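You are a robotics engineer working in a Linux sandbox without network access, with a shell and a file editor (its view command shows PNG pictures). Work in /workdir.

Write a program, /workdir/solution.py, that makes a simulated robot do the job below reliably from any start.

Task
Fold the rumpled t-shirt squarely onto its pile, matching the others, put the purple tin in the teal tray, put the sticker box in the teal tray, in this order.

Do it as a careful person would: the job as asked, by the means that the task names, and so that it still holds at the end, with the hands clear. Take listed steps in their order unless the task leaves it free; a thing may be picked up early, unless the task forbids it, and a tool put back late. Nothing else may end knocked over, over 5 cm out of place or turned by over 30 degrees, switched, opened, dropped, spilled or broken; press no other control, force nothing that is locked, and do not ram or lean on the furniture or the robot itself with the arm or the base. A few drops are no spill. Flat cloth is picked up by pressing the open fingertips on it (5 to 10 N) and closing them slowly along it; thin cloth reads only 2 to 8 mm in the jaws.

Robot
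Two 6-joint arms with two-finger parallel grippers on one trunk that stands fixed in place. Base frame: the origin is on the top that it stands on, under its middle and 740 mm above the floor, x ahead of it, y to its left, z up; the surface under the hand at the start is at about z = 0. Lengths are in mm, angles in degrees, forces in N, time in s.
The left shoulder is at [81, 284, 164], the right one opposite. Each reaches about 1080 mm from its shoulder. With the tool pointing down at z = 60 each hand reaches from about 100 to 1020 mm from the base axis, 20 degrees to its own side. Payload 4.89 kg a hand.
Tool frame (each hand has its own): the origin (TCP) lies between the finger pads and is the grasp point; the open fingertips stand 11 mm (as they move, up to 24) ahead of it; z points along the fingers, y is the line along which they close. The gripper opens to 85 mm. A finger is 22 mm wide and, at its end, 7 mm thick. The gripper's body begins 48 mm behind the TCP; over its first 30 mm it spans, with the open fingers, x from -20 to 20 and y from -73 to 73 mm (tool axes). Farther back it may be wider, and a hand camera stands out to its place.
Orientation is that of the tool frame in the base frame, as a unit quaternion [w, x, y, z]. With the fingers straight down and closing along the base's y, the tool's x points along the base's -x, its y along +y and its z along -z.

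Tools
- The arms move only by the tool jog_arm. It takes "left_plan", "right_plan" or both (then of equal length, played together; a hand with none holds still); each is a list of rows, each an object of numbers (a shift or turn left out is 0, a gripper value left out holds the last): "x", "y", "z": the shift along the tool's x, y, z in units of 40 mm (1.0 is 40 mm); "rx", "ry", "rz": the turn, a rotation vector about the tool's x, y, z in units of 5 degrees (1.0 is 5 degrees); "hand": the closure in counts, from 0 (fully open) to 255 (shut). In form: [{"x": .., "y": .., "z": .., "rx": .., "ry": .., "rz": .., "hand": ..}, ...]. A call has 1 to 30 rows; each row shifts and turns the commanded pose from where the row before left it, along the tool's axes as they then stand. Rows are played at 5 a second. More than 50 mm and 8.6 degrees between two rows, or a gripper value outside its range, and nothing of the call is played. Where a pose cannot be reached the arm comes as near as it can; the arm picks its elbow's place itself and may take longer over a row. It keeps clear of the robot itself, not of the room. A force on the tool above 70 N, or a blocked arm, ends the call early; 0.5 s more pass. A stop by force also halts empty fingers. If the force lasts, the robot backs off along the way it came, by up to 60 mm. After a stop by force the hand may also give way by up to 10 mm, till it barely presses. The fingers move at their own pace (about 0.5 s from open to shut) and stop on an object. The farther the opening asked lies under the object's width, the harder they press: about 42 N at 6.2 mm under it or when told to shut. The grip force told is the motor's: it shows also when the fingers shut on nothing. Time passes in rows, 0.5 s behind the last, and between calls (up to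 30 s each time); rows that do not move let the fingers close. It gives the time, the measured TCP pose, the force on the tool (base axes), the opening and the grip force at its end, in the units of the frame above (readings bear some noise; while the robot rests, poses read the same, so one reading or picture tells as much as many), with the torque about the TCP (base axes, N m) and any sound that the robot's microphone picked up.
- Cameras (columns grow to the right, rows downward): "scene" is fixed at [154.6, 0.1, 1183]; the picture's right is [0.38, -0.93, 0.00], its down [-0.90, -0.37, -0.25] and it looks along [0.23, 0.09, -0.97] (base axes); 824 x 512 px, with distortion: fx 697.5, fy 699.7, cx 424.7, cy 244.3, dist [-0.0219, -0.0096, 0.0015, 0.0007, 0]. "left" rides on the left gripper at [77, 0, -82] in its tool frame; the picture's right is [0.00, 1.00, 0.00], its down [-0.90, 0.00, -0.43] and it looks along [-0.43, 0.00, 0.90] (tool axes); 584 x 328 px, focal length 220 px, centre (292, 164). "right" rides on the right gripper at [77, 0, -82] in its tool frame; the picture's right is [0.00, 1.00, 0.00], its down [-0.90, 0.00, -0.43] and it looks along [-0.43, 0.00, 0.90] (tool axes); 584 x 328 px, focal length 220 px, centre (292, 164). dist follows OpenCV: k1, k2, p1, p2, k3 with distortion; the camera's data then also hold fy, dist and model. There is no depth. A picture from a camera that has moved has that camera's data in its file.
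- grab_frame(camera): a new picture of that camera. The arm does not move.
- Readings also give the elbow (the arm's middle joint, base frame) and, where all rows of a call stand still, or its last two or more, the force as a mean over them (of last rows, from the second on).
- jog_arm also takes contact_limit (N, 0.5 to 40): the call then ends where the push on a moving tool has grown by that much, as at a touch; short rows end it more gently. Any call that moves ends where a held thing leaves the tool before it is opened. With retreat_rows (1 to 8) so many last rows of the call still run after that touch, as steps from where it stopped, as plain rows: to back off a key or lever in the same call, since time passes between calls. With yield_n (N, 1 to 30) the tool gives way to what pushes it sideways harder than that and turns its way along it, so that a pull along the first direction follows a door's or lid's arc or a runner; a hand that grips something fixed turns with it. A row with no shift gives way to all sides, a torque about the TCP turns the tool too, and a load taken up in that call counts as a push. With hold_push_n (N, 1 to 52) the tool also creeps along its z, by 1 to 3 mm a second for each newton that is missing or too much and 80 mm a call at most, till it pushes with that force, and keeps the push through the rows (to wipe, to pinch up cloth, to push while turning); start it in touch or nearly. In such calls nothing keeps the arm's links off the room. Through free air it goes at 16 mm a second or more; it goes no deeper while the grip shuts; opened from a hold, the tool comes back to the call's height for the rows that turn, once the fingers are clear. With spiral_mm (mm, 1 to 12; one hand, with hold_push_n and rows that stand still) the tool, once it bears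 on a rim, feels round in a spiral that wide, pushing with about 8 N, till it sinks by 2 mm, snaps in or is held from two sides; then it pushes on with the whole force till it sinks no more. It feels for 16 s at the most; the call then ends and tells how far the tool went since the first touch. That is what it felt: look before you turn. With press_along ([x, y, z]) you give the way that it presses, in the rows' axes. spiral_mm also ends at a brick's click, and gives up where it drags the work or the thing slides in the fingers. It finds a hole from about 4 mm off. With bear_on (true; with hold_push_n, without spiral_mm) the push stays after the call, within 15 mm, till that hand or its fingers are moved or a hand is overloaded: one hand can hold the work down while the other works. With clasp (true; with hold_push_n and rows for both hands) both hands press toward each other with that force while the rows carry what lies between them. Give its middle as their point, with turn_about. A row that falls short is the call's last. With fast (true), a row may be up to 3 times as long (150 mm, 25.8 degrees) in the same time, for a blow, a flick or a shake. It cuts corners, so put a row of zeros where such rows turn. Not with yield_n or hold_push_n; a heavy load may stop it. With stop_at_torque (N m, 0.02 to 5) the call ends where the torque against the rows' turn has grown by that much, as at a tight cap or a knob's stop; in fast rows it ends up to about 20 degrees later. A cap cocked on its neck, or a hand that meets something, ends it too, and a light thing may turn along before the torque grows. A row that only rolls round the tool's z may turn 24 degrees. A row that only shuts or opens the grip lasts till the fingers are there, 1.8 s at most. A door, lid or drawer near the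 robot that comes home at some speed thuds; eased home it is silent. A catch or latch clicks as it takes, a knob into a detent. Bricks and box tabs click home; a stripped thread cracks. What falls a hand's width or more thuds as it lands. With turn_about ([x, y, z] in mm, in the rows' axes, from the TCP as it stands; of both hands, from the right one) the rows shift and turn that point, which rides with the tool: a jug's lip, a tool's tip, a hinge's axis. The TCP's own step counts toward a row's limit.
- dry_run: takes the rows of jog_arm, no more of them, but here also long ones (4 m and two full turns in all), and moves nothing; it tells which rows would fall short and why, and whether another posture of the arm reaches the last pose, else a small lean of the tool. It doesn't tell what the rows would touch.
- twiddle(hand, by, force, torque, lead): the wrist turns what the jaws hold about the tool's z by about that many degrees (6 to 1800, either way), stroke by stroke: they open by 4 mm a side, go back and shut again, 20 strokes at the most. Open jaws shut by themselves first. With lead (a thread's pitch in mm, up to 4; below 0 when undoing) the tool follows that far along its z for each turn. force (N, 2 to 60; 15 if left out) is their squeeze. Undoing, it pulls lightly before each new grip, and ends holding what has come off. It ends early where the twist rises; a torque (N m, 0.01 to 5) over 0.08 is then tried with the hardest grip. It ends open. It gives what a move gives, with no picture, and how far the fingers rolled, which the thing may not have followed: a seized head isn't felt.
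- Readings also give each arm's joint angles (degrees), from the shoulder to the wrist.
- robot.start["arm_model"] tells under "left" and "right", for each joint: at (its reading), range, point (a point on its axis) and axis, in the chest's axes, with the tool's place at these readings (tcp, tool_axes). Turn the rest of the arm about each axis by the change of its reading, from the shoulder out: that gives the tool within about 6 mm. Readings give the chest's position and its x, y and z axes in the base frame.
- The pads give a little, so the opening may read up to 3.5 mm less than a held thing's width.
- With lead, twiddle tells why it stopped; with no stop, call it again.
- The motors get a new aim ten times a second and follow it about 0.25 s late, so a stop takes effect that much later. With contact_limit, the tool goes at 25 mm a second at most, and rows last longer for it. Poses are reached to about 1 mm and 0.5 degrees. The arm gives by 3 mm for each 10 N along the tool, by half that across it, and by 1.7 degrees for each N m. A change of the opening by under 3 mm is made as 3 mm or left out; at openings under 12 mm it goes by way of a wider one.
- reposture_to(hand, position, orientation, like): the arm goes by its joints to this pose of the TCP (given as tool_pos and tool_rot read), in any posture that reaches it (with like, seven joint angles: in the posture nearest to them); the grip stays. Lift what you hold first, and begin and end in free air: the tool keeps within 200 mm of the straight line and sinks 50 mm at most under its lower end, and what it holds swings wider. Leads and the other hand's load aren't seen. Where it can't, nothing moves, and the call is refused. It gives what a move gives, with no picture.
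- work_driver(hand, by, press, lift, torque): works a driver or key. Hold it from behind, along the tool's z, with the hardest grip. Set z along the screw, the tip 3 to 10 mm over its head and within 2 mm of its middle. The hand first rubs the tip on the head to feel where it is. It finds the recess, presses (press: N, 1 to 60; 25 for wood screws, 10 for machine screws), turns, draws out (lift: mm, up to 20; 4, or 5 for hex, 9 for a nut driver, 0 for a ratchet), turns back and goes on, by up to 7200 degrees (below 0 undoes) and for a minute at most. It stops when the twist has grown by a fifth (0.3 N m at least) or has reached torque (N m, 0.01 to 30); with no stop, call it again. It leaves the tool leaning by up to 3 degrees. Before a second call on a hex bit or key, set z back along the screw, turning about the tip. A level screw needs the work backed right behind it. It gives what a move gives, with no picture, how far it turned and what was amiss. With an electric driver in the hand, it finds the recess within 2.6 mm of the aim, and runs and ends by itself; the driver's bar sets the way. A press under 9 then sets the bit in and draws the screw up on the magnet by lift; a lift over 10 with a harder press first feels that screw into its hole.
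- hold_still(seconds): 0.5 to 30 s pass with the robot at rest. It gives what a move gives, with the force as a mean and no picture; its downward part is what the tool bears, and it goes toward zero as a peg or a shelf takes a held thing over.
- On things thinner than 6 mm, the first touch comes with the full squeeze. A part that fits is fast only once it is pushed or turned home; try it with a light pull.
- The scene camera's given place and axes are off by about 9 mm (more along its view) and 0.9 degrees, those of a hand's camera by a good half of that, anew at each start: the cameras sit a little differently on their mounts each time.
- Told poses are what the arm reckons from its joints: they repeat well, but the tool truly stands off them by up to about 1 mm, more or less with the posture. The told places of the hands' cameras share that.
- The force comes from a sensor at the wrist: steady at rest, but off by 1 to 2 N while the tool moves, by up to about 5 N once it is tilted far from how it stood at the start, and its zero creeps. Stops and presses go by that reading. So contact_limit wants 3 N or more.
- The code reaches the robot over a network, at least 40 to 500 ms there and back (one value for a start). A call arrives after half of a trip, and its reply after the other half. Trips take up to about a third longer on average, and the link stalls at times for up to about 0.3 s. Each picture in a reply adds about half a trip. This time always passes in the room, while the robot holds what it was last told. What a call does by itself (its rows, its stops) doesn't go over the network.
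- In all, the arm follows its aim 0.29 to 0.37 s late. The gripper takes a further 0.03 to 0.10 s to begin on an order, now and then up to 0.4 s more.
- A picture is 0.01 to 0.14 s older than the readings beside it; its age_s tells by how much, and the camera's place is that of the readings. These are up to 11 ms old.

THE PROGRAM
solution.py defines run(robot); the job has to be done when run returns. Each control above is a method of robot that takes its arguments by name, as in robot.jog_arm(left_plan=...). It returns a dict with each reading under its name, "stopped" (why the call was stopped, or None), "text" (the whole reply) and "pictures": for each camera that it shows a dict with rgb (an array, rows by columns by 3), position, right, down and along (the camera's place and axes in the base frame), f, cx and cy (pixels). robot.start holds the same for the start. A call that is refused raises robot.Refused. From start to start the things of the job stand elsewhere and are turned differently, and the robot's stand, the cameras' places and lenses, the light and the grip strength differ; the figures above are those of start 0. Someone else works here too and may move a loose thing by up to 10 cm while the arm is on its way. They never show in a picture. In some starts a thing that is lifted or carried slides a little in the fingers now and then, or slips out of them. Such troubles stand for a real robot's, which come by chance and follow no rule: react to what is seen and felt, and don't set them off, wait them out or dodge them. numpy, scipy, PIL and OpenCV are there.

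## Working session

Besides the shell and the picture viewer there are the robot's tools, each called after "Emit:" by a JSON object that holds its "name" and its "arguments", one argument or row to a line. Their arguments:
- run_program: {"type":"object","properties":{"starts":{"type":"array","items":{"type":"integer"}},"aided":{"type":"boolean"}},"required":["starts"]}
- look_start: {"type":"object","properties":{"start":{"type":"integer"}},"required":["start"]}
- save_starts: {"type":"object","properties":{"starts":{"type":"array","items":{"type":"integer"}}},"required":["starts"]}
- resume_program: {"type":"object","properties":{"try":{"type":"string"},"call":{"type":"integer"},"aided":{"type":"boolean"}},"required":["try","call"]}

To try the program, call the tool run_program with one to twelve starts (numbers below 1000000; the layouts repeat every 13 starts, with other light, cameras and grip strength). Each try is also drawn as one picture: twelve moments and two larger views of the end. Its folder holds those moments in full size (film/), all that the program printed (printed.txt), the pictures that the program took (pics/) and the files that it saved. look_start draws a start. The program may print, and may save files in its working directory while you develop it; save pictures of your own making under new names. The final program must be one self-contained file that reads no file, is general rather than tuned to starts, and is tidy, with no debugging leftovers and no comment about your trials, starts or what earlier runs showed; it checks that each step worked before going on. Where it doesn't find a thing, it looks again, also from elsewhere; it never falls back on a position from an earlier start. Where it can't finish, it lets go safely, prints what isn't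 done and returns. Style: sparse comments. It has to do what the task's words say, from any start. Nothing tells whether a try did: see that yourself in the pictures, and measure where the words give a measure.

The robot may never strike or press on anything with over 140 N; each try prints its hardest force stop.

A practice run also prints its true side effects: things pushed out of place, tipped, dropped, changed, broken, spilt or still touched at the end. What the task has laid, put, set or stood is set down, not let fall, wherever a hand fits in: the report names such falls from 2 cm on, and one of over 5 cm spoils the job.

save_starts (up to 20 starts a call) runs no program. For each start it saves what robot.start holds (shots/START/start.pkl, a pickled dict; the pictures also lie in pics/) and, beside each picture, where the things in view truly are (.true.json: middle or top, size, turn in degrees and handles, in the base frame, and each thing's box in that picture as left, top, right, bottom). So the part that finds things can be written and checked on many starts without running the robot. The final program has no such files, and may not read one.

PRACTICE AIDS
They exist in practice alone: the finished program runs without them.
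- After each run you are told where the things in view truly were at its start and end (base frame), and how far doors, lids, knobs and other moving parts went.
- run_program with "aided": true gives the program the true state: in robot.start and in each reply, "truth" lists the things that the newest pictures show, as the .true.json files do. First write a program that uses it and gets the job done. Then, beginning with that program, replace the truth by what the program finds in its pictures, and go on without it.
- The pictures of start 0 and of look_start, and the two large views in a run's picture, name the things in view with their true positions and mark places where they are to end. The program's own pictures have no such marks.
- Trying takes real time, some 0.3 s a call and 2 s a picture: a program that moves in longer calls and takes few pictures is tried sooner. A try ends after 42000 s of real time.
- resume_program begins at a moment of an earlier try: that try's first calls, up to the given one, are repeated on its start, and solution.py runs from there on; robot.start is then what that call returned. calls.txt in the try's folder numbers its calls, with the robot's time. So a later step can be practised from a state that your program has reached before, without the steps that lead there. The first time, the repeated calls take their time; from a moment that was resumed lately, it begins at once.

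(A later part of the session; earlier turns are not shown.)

View /workdir/pics/w.png

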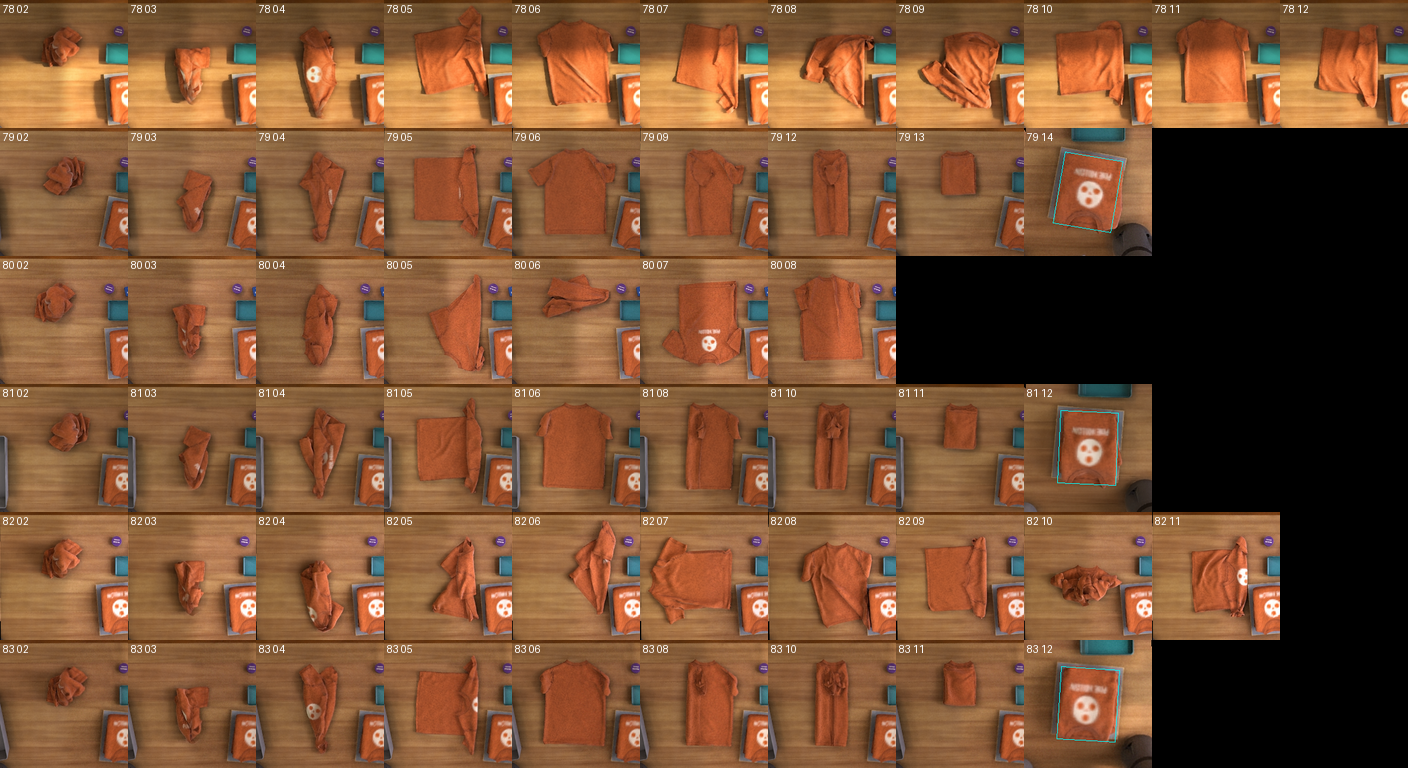

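View /workdir/pics/v.png

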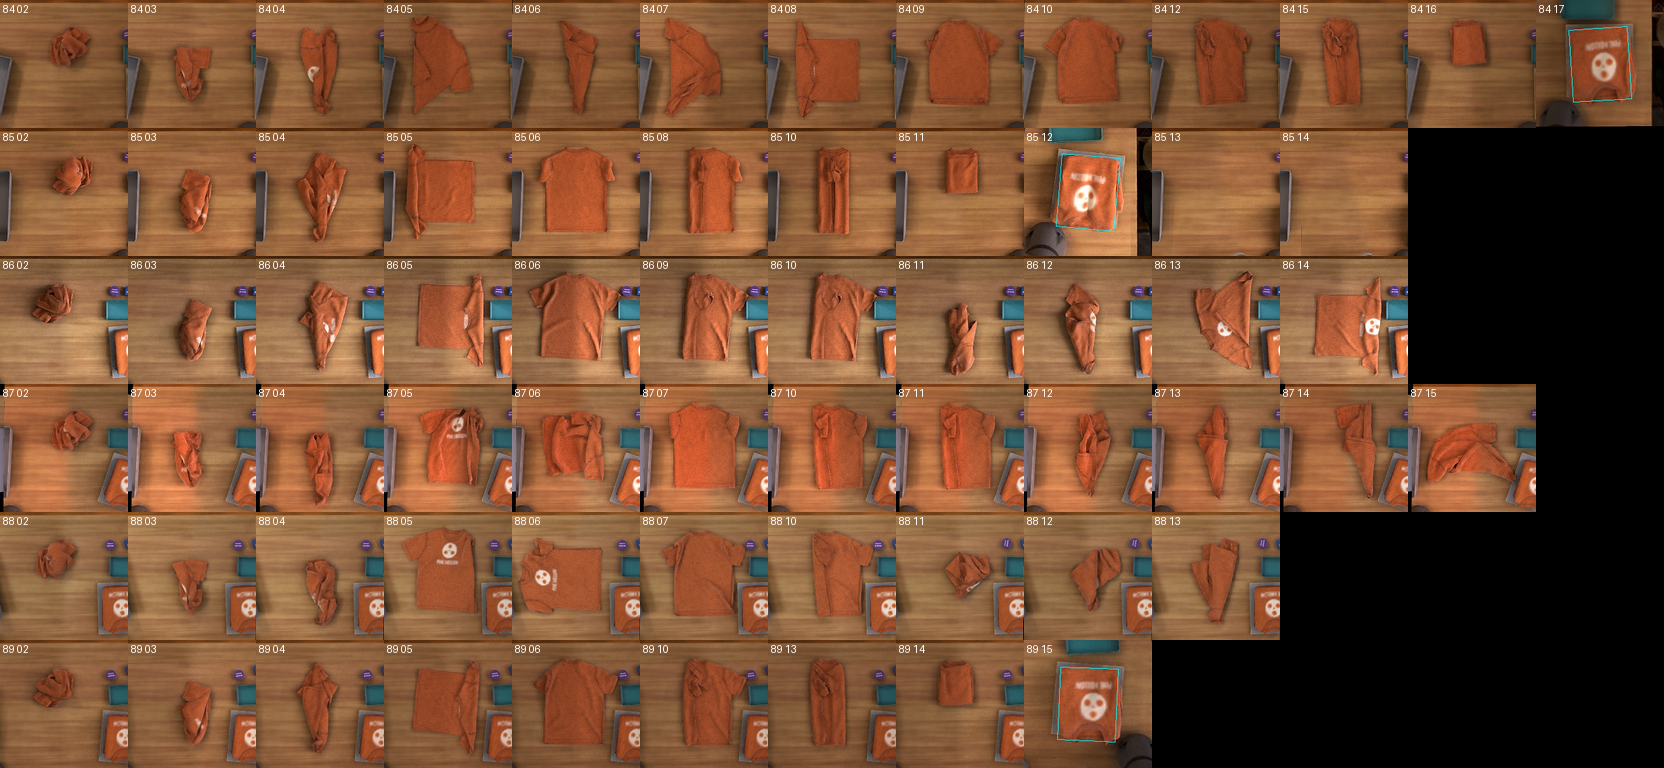

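```bash
cd /workdir; wc -l src/*.py dev/dbg.py; cat src/a_geom.py src/b_arms.py
```

```text
   70 src/a_geom.py
  243 src/b_arms.py
  147 src/c_cloth.py
  159 src/d_see.py
  121 src/e_scene.py
   88 src/f_shirt.py
  152 src/g_unfold.py
  103 src/h_fold.py
  107 src/i_items.py
   30 src/y_main.py
   46 dev/dbg.py
 1266 total
"""Folds the rumpled t-shirt onto its pile, then puts the tin and the sticker box in the tray."""
import copy
import itertools
import math
from functools import partial

import cv2
import numpy as np
from scipy import ndimage as ndi
from scipy.optimize import least_squares
from scipy.spatial.transform import Rotation as Rot

HANDS = ("left", "right")
OTHER = {"left": "right", "right": "left"}
SIDE = {"left": 1, "right": -1}
TIP = 24.0  # shut fingertips, ahead of the TCP
LOW = 30.0  # the height allowed for the tray and the small things
SHORT = 385  # the least length of a shirt that lies spread out
PATIENCE = 400  # seconds to spend on the shirt


class Trouble(Exception):
    """A step could not be made or did not work."""


def vec(*a):
    return np.array(a, float)


def norm(v):
    return float(np.linalg.norm(v))


def unit(v):
    return np.asarray(v, float) / max(norm(v), 1e-9)


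def perp(v):
    return vec(-v[1], v[0])


def heading(v):
    return math.degrees(math.atan2(v[1], v[0]))


def bearing(deg):
    return vec(math.cos(math.radians(deg)), math.sin(math.radians(deg)))


def wrap(deg, period=360):
    return (deg + period / 2) % period - period / 2


def turn(axis, deg):
    return Rot.from_rotvec(unit(axis) * math.radians(deg)).as_matrix()


def down(yaw=0.0, lean=0.0, towards=(1, 0)):
    """Fingers down, turned by yaw about the vertical, their tips leaning towards a direction."""
    return turn((towards[1], -towards[0], 0), lean) @ turn((0, 0, 1), yaw) @ np.diag([-1.0, 1.0, -1.0])


def yaw_of(R):
    return heading(vec(R[1, 1] - R[0, 0], -R[1, 0] - R[0, 1]))


def angle_between(R, S):
    return math.degrees(math.acos(np.clip((np.trace(R.T @ S) - 1) / 2, -1, 1)))


class Chain:
    """One arm's kinematics and bulk, from the model that the robot tells."""

    def __init__(self, start, hand):
        m = start["arm_model"][hand]
        axes, origin = np.array(start["chest axes"], float).T, np.array(start["chest position"], float)
        self.used = [i for i, a in enumerate(m["axis"]) if norm(a) > 0.5]
        self.at = np.array(m["at"], float)[self.used]
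        self.range = np.array(m["range"], float)[self.used] + (3, -3)
        self.range[2] = np.clip(self.range[2], -157.5, 157.5)  # beyond this the forearm meets the upper arm
        self.point = np.array(m["point"], float)[self.used] @ axes.T + origin
        self.axis = np.array([unit(a) for a in np.array(m["axis"], float)[self.used] @ axes.T])
        self.tcp = axes @ np.array(m["tcp"], float) + origin
        self.rot = axes @ np.array(m["tool_axes"], float).T
        self.base = self.point[0]

    def forward(self, q):
        R, t, points, axes = np.eye(3), np.zeros(3), [], []
        turns = Rot.from_rotvec(self.axis * np.radians(q - self.at)[:, None]).as_matrix()
        for p, a, S in zip(self.point, self.axis, turns):
            points.append(R @ p + t)
            axes.append(R @ a)
            R, t = R @ S, t + R @ (p - S @ p)
        return R @ self.tcp + t, R @ self.rot, np.array(points), np.array(axes)

    def solve(self, p, R, q):
        for _ in range(20):
            tcp, S, points, axes = self.forward(q)
            e = np.concatenate([p - tcp, 300 * Rot.from_matrix(R @ S.T).as_rotvec()])
            if norm(e) < 1:
                return q
            J = np.concatenate([np.cross(axes, tcp - points), 300 * axes], 1).T
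            dq = np.degrees(J.T @ np.linalg.solve(J @ J.T + 100 * np.eye(6), e))
            q = np.clip(q + dq * min(1, 20 / np.abs(dq).max()), *self.range.T)
        return None

    def spheres(self, q, gap):
        """Centres and radii of spheres that cover the arm, from the shoulder to the hand."""
        tcp, R, P, _ = self.forward(q)
        x, y, z = R.T
        inward, wrist, half = unit(P[1] - P[0]), tcp - 242 * z, 28 + 0.4 * gap
        links = [(P[0], P[1] + 15 * inward, 66, 3), (P[1], P[2] + 131 * inward, 56, 8), (P[2] + 146 * inward, P[2], 60, 3),
                 (P[2], P[3], 48, 9), (P[3], P[4] + 10 * inward, 46, 4), (P[4], wrist, 46, 3), (wrist - 10 * z, tcp - 110 * z, 44, 5),
                 (tcp + 45 * x - 95 * z, tcp + 80 * x - 90 * z, 28, 2), (tcp - 65 * z - half * y, tcp - 65 * z + half * y, 22, 4),
                 (tcp + 10 * z - gap / 2 * y, tcp + 10 * z + gap / 2 * y, 14, 3)]
        return (np.concatenate([np.linspace(a, b, n) for a, b, _, n in links]),
                np.concatenate([np.full(n, r) for _, _, r, n in links]))

    def stretch(self, p, R):
        """The distance from the shoulder to the first wrist joint at this pose."""
        wrist = p - 242 * R[:, 2] - self.base
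        out = math.sqrt(max(norm(wrist[:2]) ** 2 - 133 ** 2, 0))
        ahead = bearing(heading(wrist) + np.sign(self.base[1]) * math.degrees(math.atan2(133, out)))
        along, up = unit((R[:2, 2] @ ahead, R[2, 2]))
        return math.hypot(out + 100 * up, wrist[2] - 100 * along)

    def reach_lean(self, p):
        """The least lean of the fingers, outwards or inwards, that keeps the elbow within its range at this place."""
        out = p[:2] - self.base[:2]
        lean = np.radians(np.arange(-20, 90.0, 0.25))
        r = np.sqrt(np.maximum((norm(out) - 242 * np.sin(lean)) ** 2 - 133 ** 2, 0)) - 100 * np.cos(lean)
        span = np.hypot(r, p[2] + 242 * np.cos(lean) - 100 * np.sin(lean) - self.base[2])
        cost = np.abs(lean) + np.abs(span - np.clip(span, 175, 775))
        return turn((out[1], -out[0], 0), math.degrees(lean[np.argmin(cost)]))


class Arms:
    """Moves the hands along checked paths. A copy without a robot rehearses the same moves."""

    def __init__(self, robot):
        self.robot = robot
        self.chain = {h: Chain(robot.start, h) for h in HANDS}
        self.height = lambda xy: np.zeros(len(xy))
        self.aim, self.joints, self.opening, self.track = {}, {}, {}, []
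        self.note(robot.start, HANDS)

    def note(self, reply, sync=()):
        self.last = reply
        for h in HANDS:
            w, x, y, z = reply[h + "_tool_rot"]
            if h in sync:
                self.aim[h] = vec(*reply[h + "_tool_pos"]), Rot.from_quat([x, y, z, w]).as_matrix()
            self.joints[h] = vec(*reply[h + "_joint angles"])[self.chain[h].used]
            self.opening[h] = reply[h + "_finger_gap"]

    def pos(self, h):
        return self.aim[h][0].copy()

    def force(self, h):
        return vec(*self.last[h + "_contact_force"]) if self.robot else np.zeros(3)

    def grip(self, h):
        return self.last[h + "_gripper_force"] if self.robot else 40.0

    def holds(self, h):
        return not self.robot or self.opening[h] > 0.4

    def can(self, action):
        ghost = copy.copy(self)
        ghost.robot, ghost.track = None, []
        ghost.aim, ghost.joints, ghost.opening = dict(self.aim), dict(self.joints), dict(self.opening)
        try:
            action(ghost)
        except Trouble as why:
            trace("cannot", why)
            return False
        return not self.robot or self.robot_can(ghost.track)

    def robot_can(self, track):
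        """Asks the robot about the last pose of each rehearsed move and about some on the way."""
        poses = sum(track, [])
        ends = set(np.cumsum([len(move) for move in track][:25]) - 1)
        picks = sorted(ends | set(np.linspace(0, len(poses) - 1, 30 - len(ends)).astype(int)))
        try:
            reply = self.robot.dry_run(**{h + "_plan": self.rows(h, [poses[i][h] for i in picks]) for h in HANDS})
        except self.robot.Refused as why:
            trace("dry refused", why)
            return True
        if "would fall short" in reply["text"]:
            trace("VETO", reply["text"][:300], [[ii(poses[i][h][0]) for h in HANDS] for i in picks])
        return "would fall short" not in reply["text"]

    def first(self, actions):
        """Carries out the first of these actions that passes its rehearsal."""
        for action in actions:
            if self.can(action):
                return action(self)
        raise Trouble("no way to reach it")

    def clearance(self, bulk):
        (c, r), (d, s) = bulk["left"], bulk["right"]
        room = {"the other arm": (np.linalg.norm(c[:, None] - d, axis=2) - r[:, None] - s).min() - 30}
        for h, (c, r) in bulk.items():
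            room[h + " arm's own links"] = (np.linalg.norm(c[:14, None] - c[23:], axis=2) - r[:14, None] - r[23:]).min() - 5
            room["the base, " + h] = (np.linalg.norm(c[23:] - self.chain[h].base * (1, 1, 0.3), axis=1) - r[23:]).min() - 85
            room["the mast, " + h] = (np.hypot(c[:, 0], c[:, 1]) - r).min() - 32
            rim = c[:, None, :2] + 0.7 * r[:, None, None] * vec((0, 0), (1, 0), (-1, 0), (0, 1), (0, -1))
            top = self.height(rim.reshape(-1, 2)).reshape(-1, 5).max(1)
            above = c[:, 2] - r - top
            room["things on the table, " + h] = above[:-3].min() - 4
            room["things at the fingers, " + h] = np.where(top[-3:] > 0, above[-3:], 50).min() + 7
        return room

    def check(self, paths):
        joints, opening = dict(self.joints), dict(self.opening)
        bulk = {h: self.chain[h].spheres(joints[h], opening[h]) for h in HANDS}
        before = self.clearance(bulk)
        for row in zip(*paths.values()):
            for h, (p, R, gap) in zip(paths, row):
                q = self.chain[h].solve(p, R, joints[h])
                if q is None or np.abs(q - joints[h]).max() > 35:
                    raise Trouble(f"the {h} hand cannot reach {np.round(p)}")
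                joints[h], opening[h] = q, opening[h] if gap is None else gap
                bulk[h] = self.chain[h].spheres(q, opening[h])
            for what, room in self.clearance(bulk).items():
                if room < min(0, before[what] - 3):
                    raise Trouble(f"too near {what} at {np.round(row[0][0])}")
        return joints, opening

    def rows(self, h, poses):
        p, R = self.aim[h]
        out = []
        for q, S, gap in poses:
            values = *(R.T @ (q - p) / 40), *np.degrees(Rot.from_matrix(R.T @ S).as_rotvec()) / 5
            out.append(dict(zip(("x", "y", "z", "rx", "ry", "rz"), map(float, values))))
            if gap is not None:
                out[-1]["hand"] = float(np.clip(255 * (1 - gap / 85), 0, 255))
            p, R = q, S
        return out

    def play(self, paths, **options):
        """Returns False where a contact limit ended the move."""
        joints, opening = self.check(paths)
        if not self.robot:
            self.joints, self.opening = joints, opening
            self.track.append([{h: (*self.aim[h], None) for h in HANDS} | dict(zip(paths, row)) for row in zip(*paths.values())])
            self.aim.update({h: path[-1][:2] for h, path in paths.items()})
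            return True
        for i in range(0, len(next(iter(paths.values()))), 30):
            part = {h: path[i:i + 30] for h, path in paths.items()}
            try:
                reply = self.robot.jog_arm(**{h + "_plan": self.rows(h, p) for h, p in part.items()}, **options)
            except self.robot.Refused as why:
                raise Trouble(f"move refused: {why}")
            self.aim.update({h: p[-1][:2] for h, p in part.items()})
            pushed = part if "hold_push_n" in options else ()
            astray = [h for h in part if h not in pushed and norm(self.aim[h][0] - reply[h + "_tool_pos"]) > 15]
            self.note(reply, HANDS if reply["stopped"] else astray or pushed)
            trace_move(self, part, options)
            if reply["stopped"] and "contact_limit" in options:
                return False
            if reply["stopped"] or astray:
                raise Trouble(reply["stopped"] or "a hand fell short")
        return True

    def path(self, legs, step, spin, ease, reach):
        """A leg is {hand: (position, rotation, gap)}; what is None or left out stays."""
        hands = [h for h in HANDS if any(h in leg for leg in legs)]
        lean = {h: self.chain[h].reach_lean if reach else lambda p: np.eye(3) for h in hands}
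        now = {h: (self.aim[h][0], lean[h](self.aim[h][0]).T @ self.aim[h][1]) for h in hands}
        paths = {h: [] for h in hands}
        for leg in legs:
            goal = {}
            for h in hands:
                (p, R), (q, S, gap) = now[h], (tuple(leg.get(h, ())) + (None,) * 3)[:3]
                q, S = p if q is None else vec(*q), R if S is None else S
                goal[h] = q, S, self.swing(h, p, R, q, S), gap

            def at(h, s):
                (p, R), (q, _, (roll, tilt), gap) = now[h], goal[h]
                place = p + (q - p) * s
                return place, lean[h](place) @ Rot.from_rotvec(tilt * s).as_matrix() @ R @ turn((0, 0, 1), roll * s), gap

            grid = np.linspace(0, 1, 17)
            cost = np.zeros(len(grid) - 1)
            for h in hands:
                fine = [at(h, s) for s in grid]
                cost = np.maximum(cost, [max(norm(b[0] - a[0]) / step, angle_between(a[1], b[1]) / spin) for a, b in zip(fine, fine[1:])])
            total = np.concatenate([[0], np.cumsum(cost + 1e-6)])
            n = max(1, math.ceil(total[-1] - 1e-3))
            pace = np.concatenate([[0.33, 0.67], np.ones(max(n - 2, 0)), [0.67, 0.33]]) if ease else np.ones(n)
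            for s in np.interp(np.cumsum(pace) / pace.sum() * total[-1], total, grid):
                for h in hands:
                    paths[h].append(at(h, s))
            now = {h: goal[h][:2] for h in hands}
        return paths

    def swing(self, h, p, R, q, S):
        """Splits a turn into a tilt and a roll that stays within the last joint's range."""
        axis = np.cross(R[:, 2], S[:, 2])
        tilt = unit(axis) * math.atan2(norm(axis), R[:, 2] @ S[:, 2])
        rest = (Rot.from_rotvec(tilt).as_matrix() @ R).T @ S
        roll = heading(rest[:, 0])
        if abs(roll) > 60:
            out = [heading(v[:2] - self.chain[h].base[:2]) + SIDE[h] * 15 for v in (p, q)]
            yaw = [wrap(yaw_of(M) - o) + o for M, o in zip((R, S), out)]
            roll += 360 * round((yaw[0] - yaw[1] - roll) / 360)
        return roll, tilt

    def move(self, *legs, step=45.0, spin=7.5, ease=False, reach=True, **options):
        return self.play(self.path(legs, step, spin, ease, reach), **options)
```

```bash
cd /workdir; cat src/c_cloth.py src/g_unfold.py
```

```text
def tip_at(p, R, gap=None):
    return vec(*p) - TIP * R[:, 2], R, gap


def rise(a, hands, z):
    low = [h for h in hands if a.pos(h)[2] < z - 5]
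    if low:
        a.first([lambda a, lean=lean: a.move({h: ((*a.pos(h)[:2], z), None if lean else down(yaw_of(a.aim[h][1]))) for h in low})
                 for lean in (True, False)])


def park(a, h):
    place = vec(400, 285, 470) if h == "left" else vec(430, -430, 450)
    if norm(a.pos(h) - place) > 20:
        rise(a, [h], 170)
        a.move({h: (place, down(), 30)})


def travel(a, goals):
    """Takes hands to poses over the table, with the idle one out of the way."""
    rise(a, HANDS, 150)
    over = {h: ((*p[:2], max(p[2], 150)), R, gap) for h, (p, R, gap) in goals.items()}
    idle = [h for h in HANDS if h not in goals]
    ways = [[over]] if idle else [[over], *([{h: over[h]} for h in order] for order in (HANDS, HANDS[::-1]))]

    def go(a, parked, way):
        for h in parked:
            park(a, h)
        a.move(*way, goals)

    a.first([partial(go, parked=parked, way=way) for parked in (idle, HANDS, HANDS[::-1]) for way in ways])


def pinch(a, spots, gap=26, z=0.0):
    """Presses open fingertips on the cloth at {hand: (xy, rotation)} and closes them slowly."""
    touch = {h: tip_at((*xy, z + 9 + 11 * abs(R[2, 0])), a.chain[h].reach_lean(vec(*xy, z + 33)) @ R)[0] for h, (xy, R) in spots.items()}
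    travel(a, {h: (touch[h] + (0, 0, 70), R, gap) for h, (xy, R) in spots.items()})
    gaps, hands = [gap, gap, *np.linspace(gap, 13, int((gap - 13) / 6) + 1), 0], list(spots)
    for push in (7, 9):
        a.move({h: (touch[h], None, gap) for h in hands})
        a.play({h: [(*a.aim[h], g) for g in gaps] for h in hands}, hold_push_n=push)
        hands = [h for h in hands if not a.holds(h)]
        if not hands:
            return
        a.move({h: (touch[h] + (0, 0, 15),) for h in hands})
    held(a, spots)


def held(a, hands):
    if not all(a.holds(h) for h in hands):
        raise Trouble("no cloth in the fingers")


def release(a, hands, gap=22, back=32, reach=True):
    a.move({h: (None, None, gap) for h in hands})
    clear = {h: a.pos(h) - back * a.aim[h][1][:, 2] + (0, 0, 8) for h in hands}
    a.move({h: (clear[h],) for h in hands}, {h: (clear[h] + (0, 0, 45),) for h in hands}, reach=reach)


def trail(a, hands, start, end, height, swing=0.0, span=0.0):
    """Lifts the held cloth till it hangs, draws it taut between two hands and trails it out from start to end."""
    first, last, way = a.pos(hands[0])[:2], a.pos(hands[-1])[:2], unit(end - start)
    centre, apart, before = (first + last) / 2, max(norm(first - last) - 20, 0), heading(first - last)
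    yaw = {h: yaw_of(a.aim[h][1]) for h in hands}

    def hold(xy, z, share=1.0):
        return {h: ((*(xy + SIDE[h] * apart / 2 * bearing(before + share * swing)), z), down(yaw[h] + share * swing)) for h in hands}

    def pull():
        a.move(hold(start, height), {}, {})
        return (a.force("right") - a.force("left"))[:2] @ bearing(before + swing)

    steps = np.linspace(0, 1, 2 + int(abs(swing) / 20))[1:]
    a.move(hold(centre, 0.6 * height, 0), *[hold(centre + (start - centre) * s, height * min(0.8 + s, 1), s) for s in steps])
    slack = pull()
    while apart < span:
        apart = min(apart + 14, span) if a.robot else span
        if pull() - slack > min(4.5, *(0.9 * a.grip(h) for h in hands)):
            break
    held(a, hands)
    a.move(hold(start, height - 20), hold(start + 70 * way, height - 90), hold(end - 80 * way, 50 + LAND), hold(end, 24 + LAND))
    held(a, hands)
    release(a, hands, 30)


def lay_by_two(a, grips, way, height, span, gap=26):
    """Pinches at {hand: xy} and trails the cloth out; returns where the hands let go.

    The way is a start, an end and the heading from the right hand to the left one.
    """
    start, end, after = way
    before = heading(grips["left"] - grips["right"])
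    swing = wrap(after - before)
    natural = {h: heading(p - a.chain[h].base[:2]) + 15 * SIDE[h] - swing / 2 for h, p in grips.items()}
    pinch(a, {h: (p, down(natural[h] + wrap(before - natural[h], 180))) for h, p in grips.items()}, gap)
    trail(a, HANDS, start, end, height, swing, span)
    return [a.pos(h)[:2] for h in HANDS]


def fold_over(a, moves, lean, z=0.0, gap=26, land=14):
    """Pinches at the starts of {hand: (start, end, yaw)} and turns the cloth over to the ends, keeping hold."""
    pinch(a, {h: (p, down(yaw)) for h, (p, q, yaw) in moves.items()}, gap, z)
    n = 6 + int(max(norm(q - p) for p, q, _ in moves.values()) / 70)
    legs = []
    for s in np.linspace(0, 1, n + 1)[1:]:
        legs.append({h: tip_at((*(p + (q - p) * (1 - math.cos(s * math.pi)) / 2),
                                z + 4 + 0.35 * norm(q - p) * math.sin(s * math.pi) + (land - 4) * s), down(yaw, lean * s, p - q))
                     for h, (p, q, yaw) in moves.items()})
    a.move(*legs)
    held(a, moves)


def carry_to_pile(a, packet, pile, splay, pitch, dodge):
    """Lifts the packet by the corners of its fold and lays it, turned over, from the pile's collar end on."""
    half, length = packet.width / 2 - 17, packet.length

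    def hold(centre, z, yaw, share, aside=0):
        axis, leg = bearing(yaw), {}
        for h in HANDS:
            tip = *(centre + (SIDE[h] * half - 0.2 * splay[h]) * perp(axis)), z
            for angle in np.arange(share * pitch[h], -25, -2.0):
                leg[h] = tip_at(tip, turn((*perp(axis), 0), angle) @ turn((*axis, 0), -splay[h] - aside * (h == "right")) @ down(yaw - 90 * SIDE[h]))
                if a.chain[h].stretch(*leg[h][:2]) < 788:
                    break
        return leg

    def follow(*keys, step):
        keys = np.array([(*centre, *rest) for centre, *rest in keys])
        fine = np.concatenate([np.linspace(p, q, math.ceil(norm((q - p)[:3]) / step) + 1)[1:] for p, q in zip(keys, keys[1:])])
        a.move(*[hold(k[:2], *k[2:]) for k in fine], step=step + 8, reach=False)
        held(a, HANDS)

    fold, before, after = packet.centre - packet.axis * (length / 2 - 15), heading(packet.axis), heading(pile.axis)
    pinch(a, {h: ((p + TIP * R[:, 2])[:2], R) for h, (p, R, _) in hold(fold, 0, before, 0).items()}, 38, 6)
    high, collar = pile.top + length + 22, pile.centre - pile.axis * length / 2
    lifted = fold + packet.axis * 70, high, before, 0, 0
    near = collar + pile.axis * 45 + perp(pile.axis) * 25, high, after, 0.9, 0.7 * dodge
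    over = collar, high - 8, after, 1, dodge
    follow(*[(fold + packet.axis * x, z, before, 0, 0) for x, z in ((0, 10), (10, 70), (40, 160))], lifted, step=35)
    follow(lifted, near, step=32)
    follow(near, over, step=12)
    a.move(*[{h: () for h in HANDS}] * 3, reach=False)
    laying = (0, length - 8, 1, 1), (18, length - 28, 1, 0.8), (95, length - 100, 0.9, 0), (length - 60, 55, 0.8, 0), (length - 15, 17, 0.7, 0)
    follow(over, *[(collar + pile.axis * x, pile.top + z, after, share, aside * dodge) for x, z, share, aside in laying], step=25)
    release(a, HANDS, 30, reach=False)


def both_ways(p, q):
    """The two ways to give two places to the hands, the uncrossed one first."""
    return sorted([dict(left=p, right=q), dict(left=q, right=p)], key=lambda grips: grips["right"][1] - grips["left"][1])


def hands_for(p):
    return HANDS if p[1] > 0 else HANDS[::-1]


def ways_across(scene, height, overshoots):
    for overshoot, way, run in itertools.product(overshoots, (-1, 1) if scene.middle >= 0 else (1, -1), (height, height - 70)):
        end = np.clip(scene.middle + way * overshoot, scene.right + 50, scene.left - 50)
        start = np.clip(end - way * run, scene.right + 25, scene.left - 25)
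        if abs(end - start) > 240:
            yield from ((vec(420, start), vec(420, end), after) for after in (180, 0)[::-way])


def ways_along(scene):
    return [(vec(scene.far - start, scene.middle + aside), vec(end, scene.middle + aside), 90) for aside in (0, -30) for start, end in ((30, 240), (70, 280))]


def drag_heap(scene, shirt):
    """Takes the heap by its topmost fold and draws it out towards the robot."""
    start, end = vec(580, scene.middle), vec(280, scene.middle)

    def drag(a, h):
        travel(a, {h: (vec(*shirt.centre, 190), down(), 50)})
        for z in (75, 55, 38):
            a.move({h: ((*shirt.centre, z), None, 50)})
            a.move({h: (None, None, 0)})
            if a.holds(h):
                return trail(a, [h], start, end, 320)
        raise Trouble("no cloth in the fingers")

    scene.a.first([partial(drag, h=h) for h in hands_for(shirt.centre)])
    return [end]


def hang_out(a, scene, h):
    """Hangs the shirt from one hand and trails it out, so that its lowest point lies farthest."""
    park(a, OTHER[h])
    trail(a, [h], vec(scene.far - 70, scene.middle), vec(195, scene.middle), 560)
    return [a.pos(h)[:2]]


def drag_by(scene, grips):
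    def drag(a, h, grip):
        pinch(a, {h: (grip, down())}, z=a.height(grip[None])[0])
        return hang_out(a, scene, h)

    return scene.a.first([partial(drag, h=h, grip=grip) for grip in grips for h in hands_for(grip)])


def drag_by_tip(scene, shirt, tip):
    return drag_by(scene, [shirt.inside(tip, depth) for depth in (19, 45, 70)])


def drag_off_pile(scene):
    return drag_by(scene, [scene.pile.at(x, y) for x, y in ((75, 55), (30, 30))])


def lay_pair(scene, shirt, tips):
    """Stretches the shirt between two of its tips and lays it out; returns where these now lie."""
    ways = [(way, 400, 480) for way in ways_across(scene, 400, (170, 110))] + [(way, 490, 340) for way in ways_along(scene)]
    return scene.a.first([partial(lay_by_two, grips=grips, way=way, height=height, span=span)
                          for depth in (19, 45) for way, height, span in ways
                          for grips in both_ways(*(shirt.inside(tip, depth) for tip in tips))])


def lay_by_hem(scene, shirt, hem):
    """Lays the shirt face down with its hem towards the robot, or else sideways for a change of hands."""
    u = unit(hem[1] - hem[0])
    p, q = (shirt.edge_near(corner - 20 * perp(u), perp(u)) - DEPTH * perp(u) for corner in (hem[0] + 18 * u, hem[1] - 18 * u))
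    grips = dict(left=p, right=q) if shirt.face_up(hem) else dict(left=q, right=p)
    ways = [(grips, (vec(scene.far, scene.middle + aside), vec(250, scene.middle + aside), 90)) for aside in (0, -15, 15)]
    ways += [(grips, way) for way in ways_across(scene, 480, (110, 50)) for grips in both_ways(p, q)]
    return scene.a.first([partial(lay_by_two, grips=grips, way=way, height=505, span=298, gap=28) for grips, way in ways])


def next_pair(shirt, ends):
    """The tip that trailed farthest behind the hands, with the more pointed of the ends that they held."""
    way = shirt.away_from(ends)
    tip, end = shirt.tip(way), min(map(shirt.end_near, ends), key=lambda end: len(shirt.around(end, 60)))
    return [tip, end] if (tip - ends[0]) @ way > 130 else None


def unfold(scene, stage, ends):
    """Works the shirt into lying flat and face down; returns it with the frame of its body."""
    pairs, hems, near_misses, stuck = 0, 0, 0, 0
    for attempt in itertools.takewhile(lambda _: scene.a.last["clock"] < PATIENCE, itertools.count()):
        try:
            shirt = scene.shirt()
            hem = shirt and stuck < 2 and stage != "folded" and shirt.hem()
            trace("STAGE", attempt, stage, "area", shirt and shirt.area, "hem", hem and [ii(p) for p in hem], "up", hem and shirt.face_up(hem), "L", hem and round(shirt.depths(hem).max()))
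            tucked = stage == "hemmed" and hem and norm(hem[1] - hem[0]) < 285
            if hem and not shirt.face_up(hem) and shirt.away_from(hem)[0] > 0.97 and norm((hem[0] + hem[1]) / 2 - (240, scene.middle)) < 50:
                body = shirt.spread(hem, min(near_misses / 2, 1))
                if body:
                    return shirt, body
                near_misses += 1
                tucked = tucked or stage == "hemmed" and shirt.depths(hem).max() < SHORT + 5
            pair = shirt and stage == "laid" and pairs < 4 and next_pair(shirt, ends)
            if not shirt:
                stage, ends = "drawn", drag_off_pile(scene)
            elif hem and hems < 4 and not tucked:
                stage, ends, hems = "hemmed", lay_by_hem(scene, shirt, hem), hems + 1
            elif stage == "hemmed":
                stage, ends, hems = "laid", lay_pair(scene, shirt, shirt.sleeves(ends)), 0
            elif pair:
                stage, ends, pairs = "laid", lay_pair(scene, shirt, pair), pairs + 1
            elif stage == "hung":
                stage, ends, pairs = "laid", lay_pair(scene, shirt, [shirt.end_near(ends[0]), shirt.farthest(ends[0])]), 0
            elif stage == "drawn":
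                stage, ends, hems = "hung", drag_by_tip(scene, shirt, shirt.farthest(ends[0])), 0
            elif stage == "heap" and shirt.area < 33000 and not stuck:
                stage, ends = "drawn", drag_heap(scene, shirt)
            else:
                stage, ends = "drawn", drag_by_tip(scene, shirt, shirt.tip(bearing(137 * attempt)))
            stuck = 0
        except Trouble as why:
            trace("TROUBLE", why)
            stuck += 1
            stage, ends = let_go(scene) or ((stage, ends) if stuck == 1 else ("heap", []))
            if stuck > 5:
                raise
    raise Trouble("the shirt would not lie flat")


def let_go(scene):
    """Lays down in the free lane whatever cloth is still held; then tells the stage reached and where the hands let go."""
    a = scene.a
    hands = [h for h in HANDS if 0.4 < a.opening[h] < 18]
    if not hands:
        return rise(a, HANDS, 150)
    centre = np.mean([a.pos(h) for h in hands], 0)
    ways = [[vec(0, 0, max(330 - centre[2], 0)), vec(470, scene.middle, 330) - centre, vec(400, scene.middle, 40) - centre],
            [vec(0, 0, 45 + a.height(centre[None, :2])[0] - centre[2])], [np.zeros(3)]]

    def set_down(a, shifts):
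        for h in HANDS:
            if h not in hands:
                park(a, h)
        a.move(*[{h: (a.pos(h) + shift,) for h in hands} for shift in shifts])
        release(a, hands, 40)
        return "heap", []

    hang = [lambda a: ("hung", hang_out(a, scene, hands[0]))] if len(hands) == 1 and centre[2] > 200 else []
    try:
        return a.first(hang + [partial(set_down, shifts=shifts) for shifts in ways])
    except Trouble:
        a.move({h: (None, None, 40) for h in hands})
        return "heap", []
```

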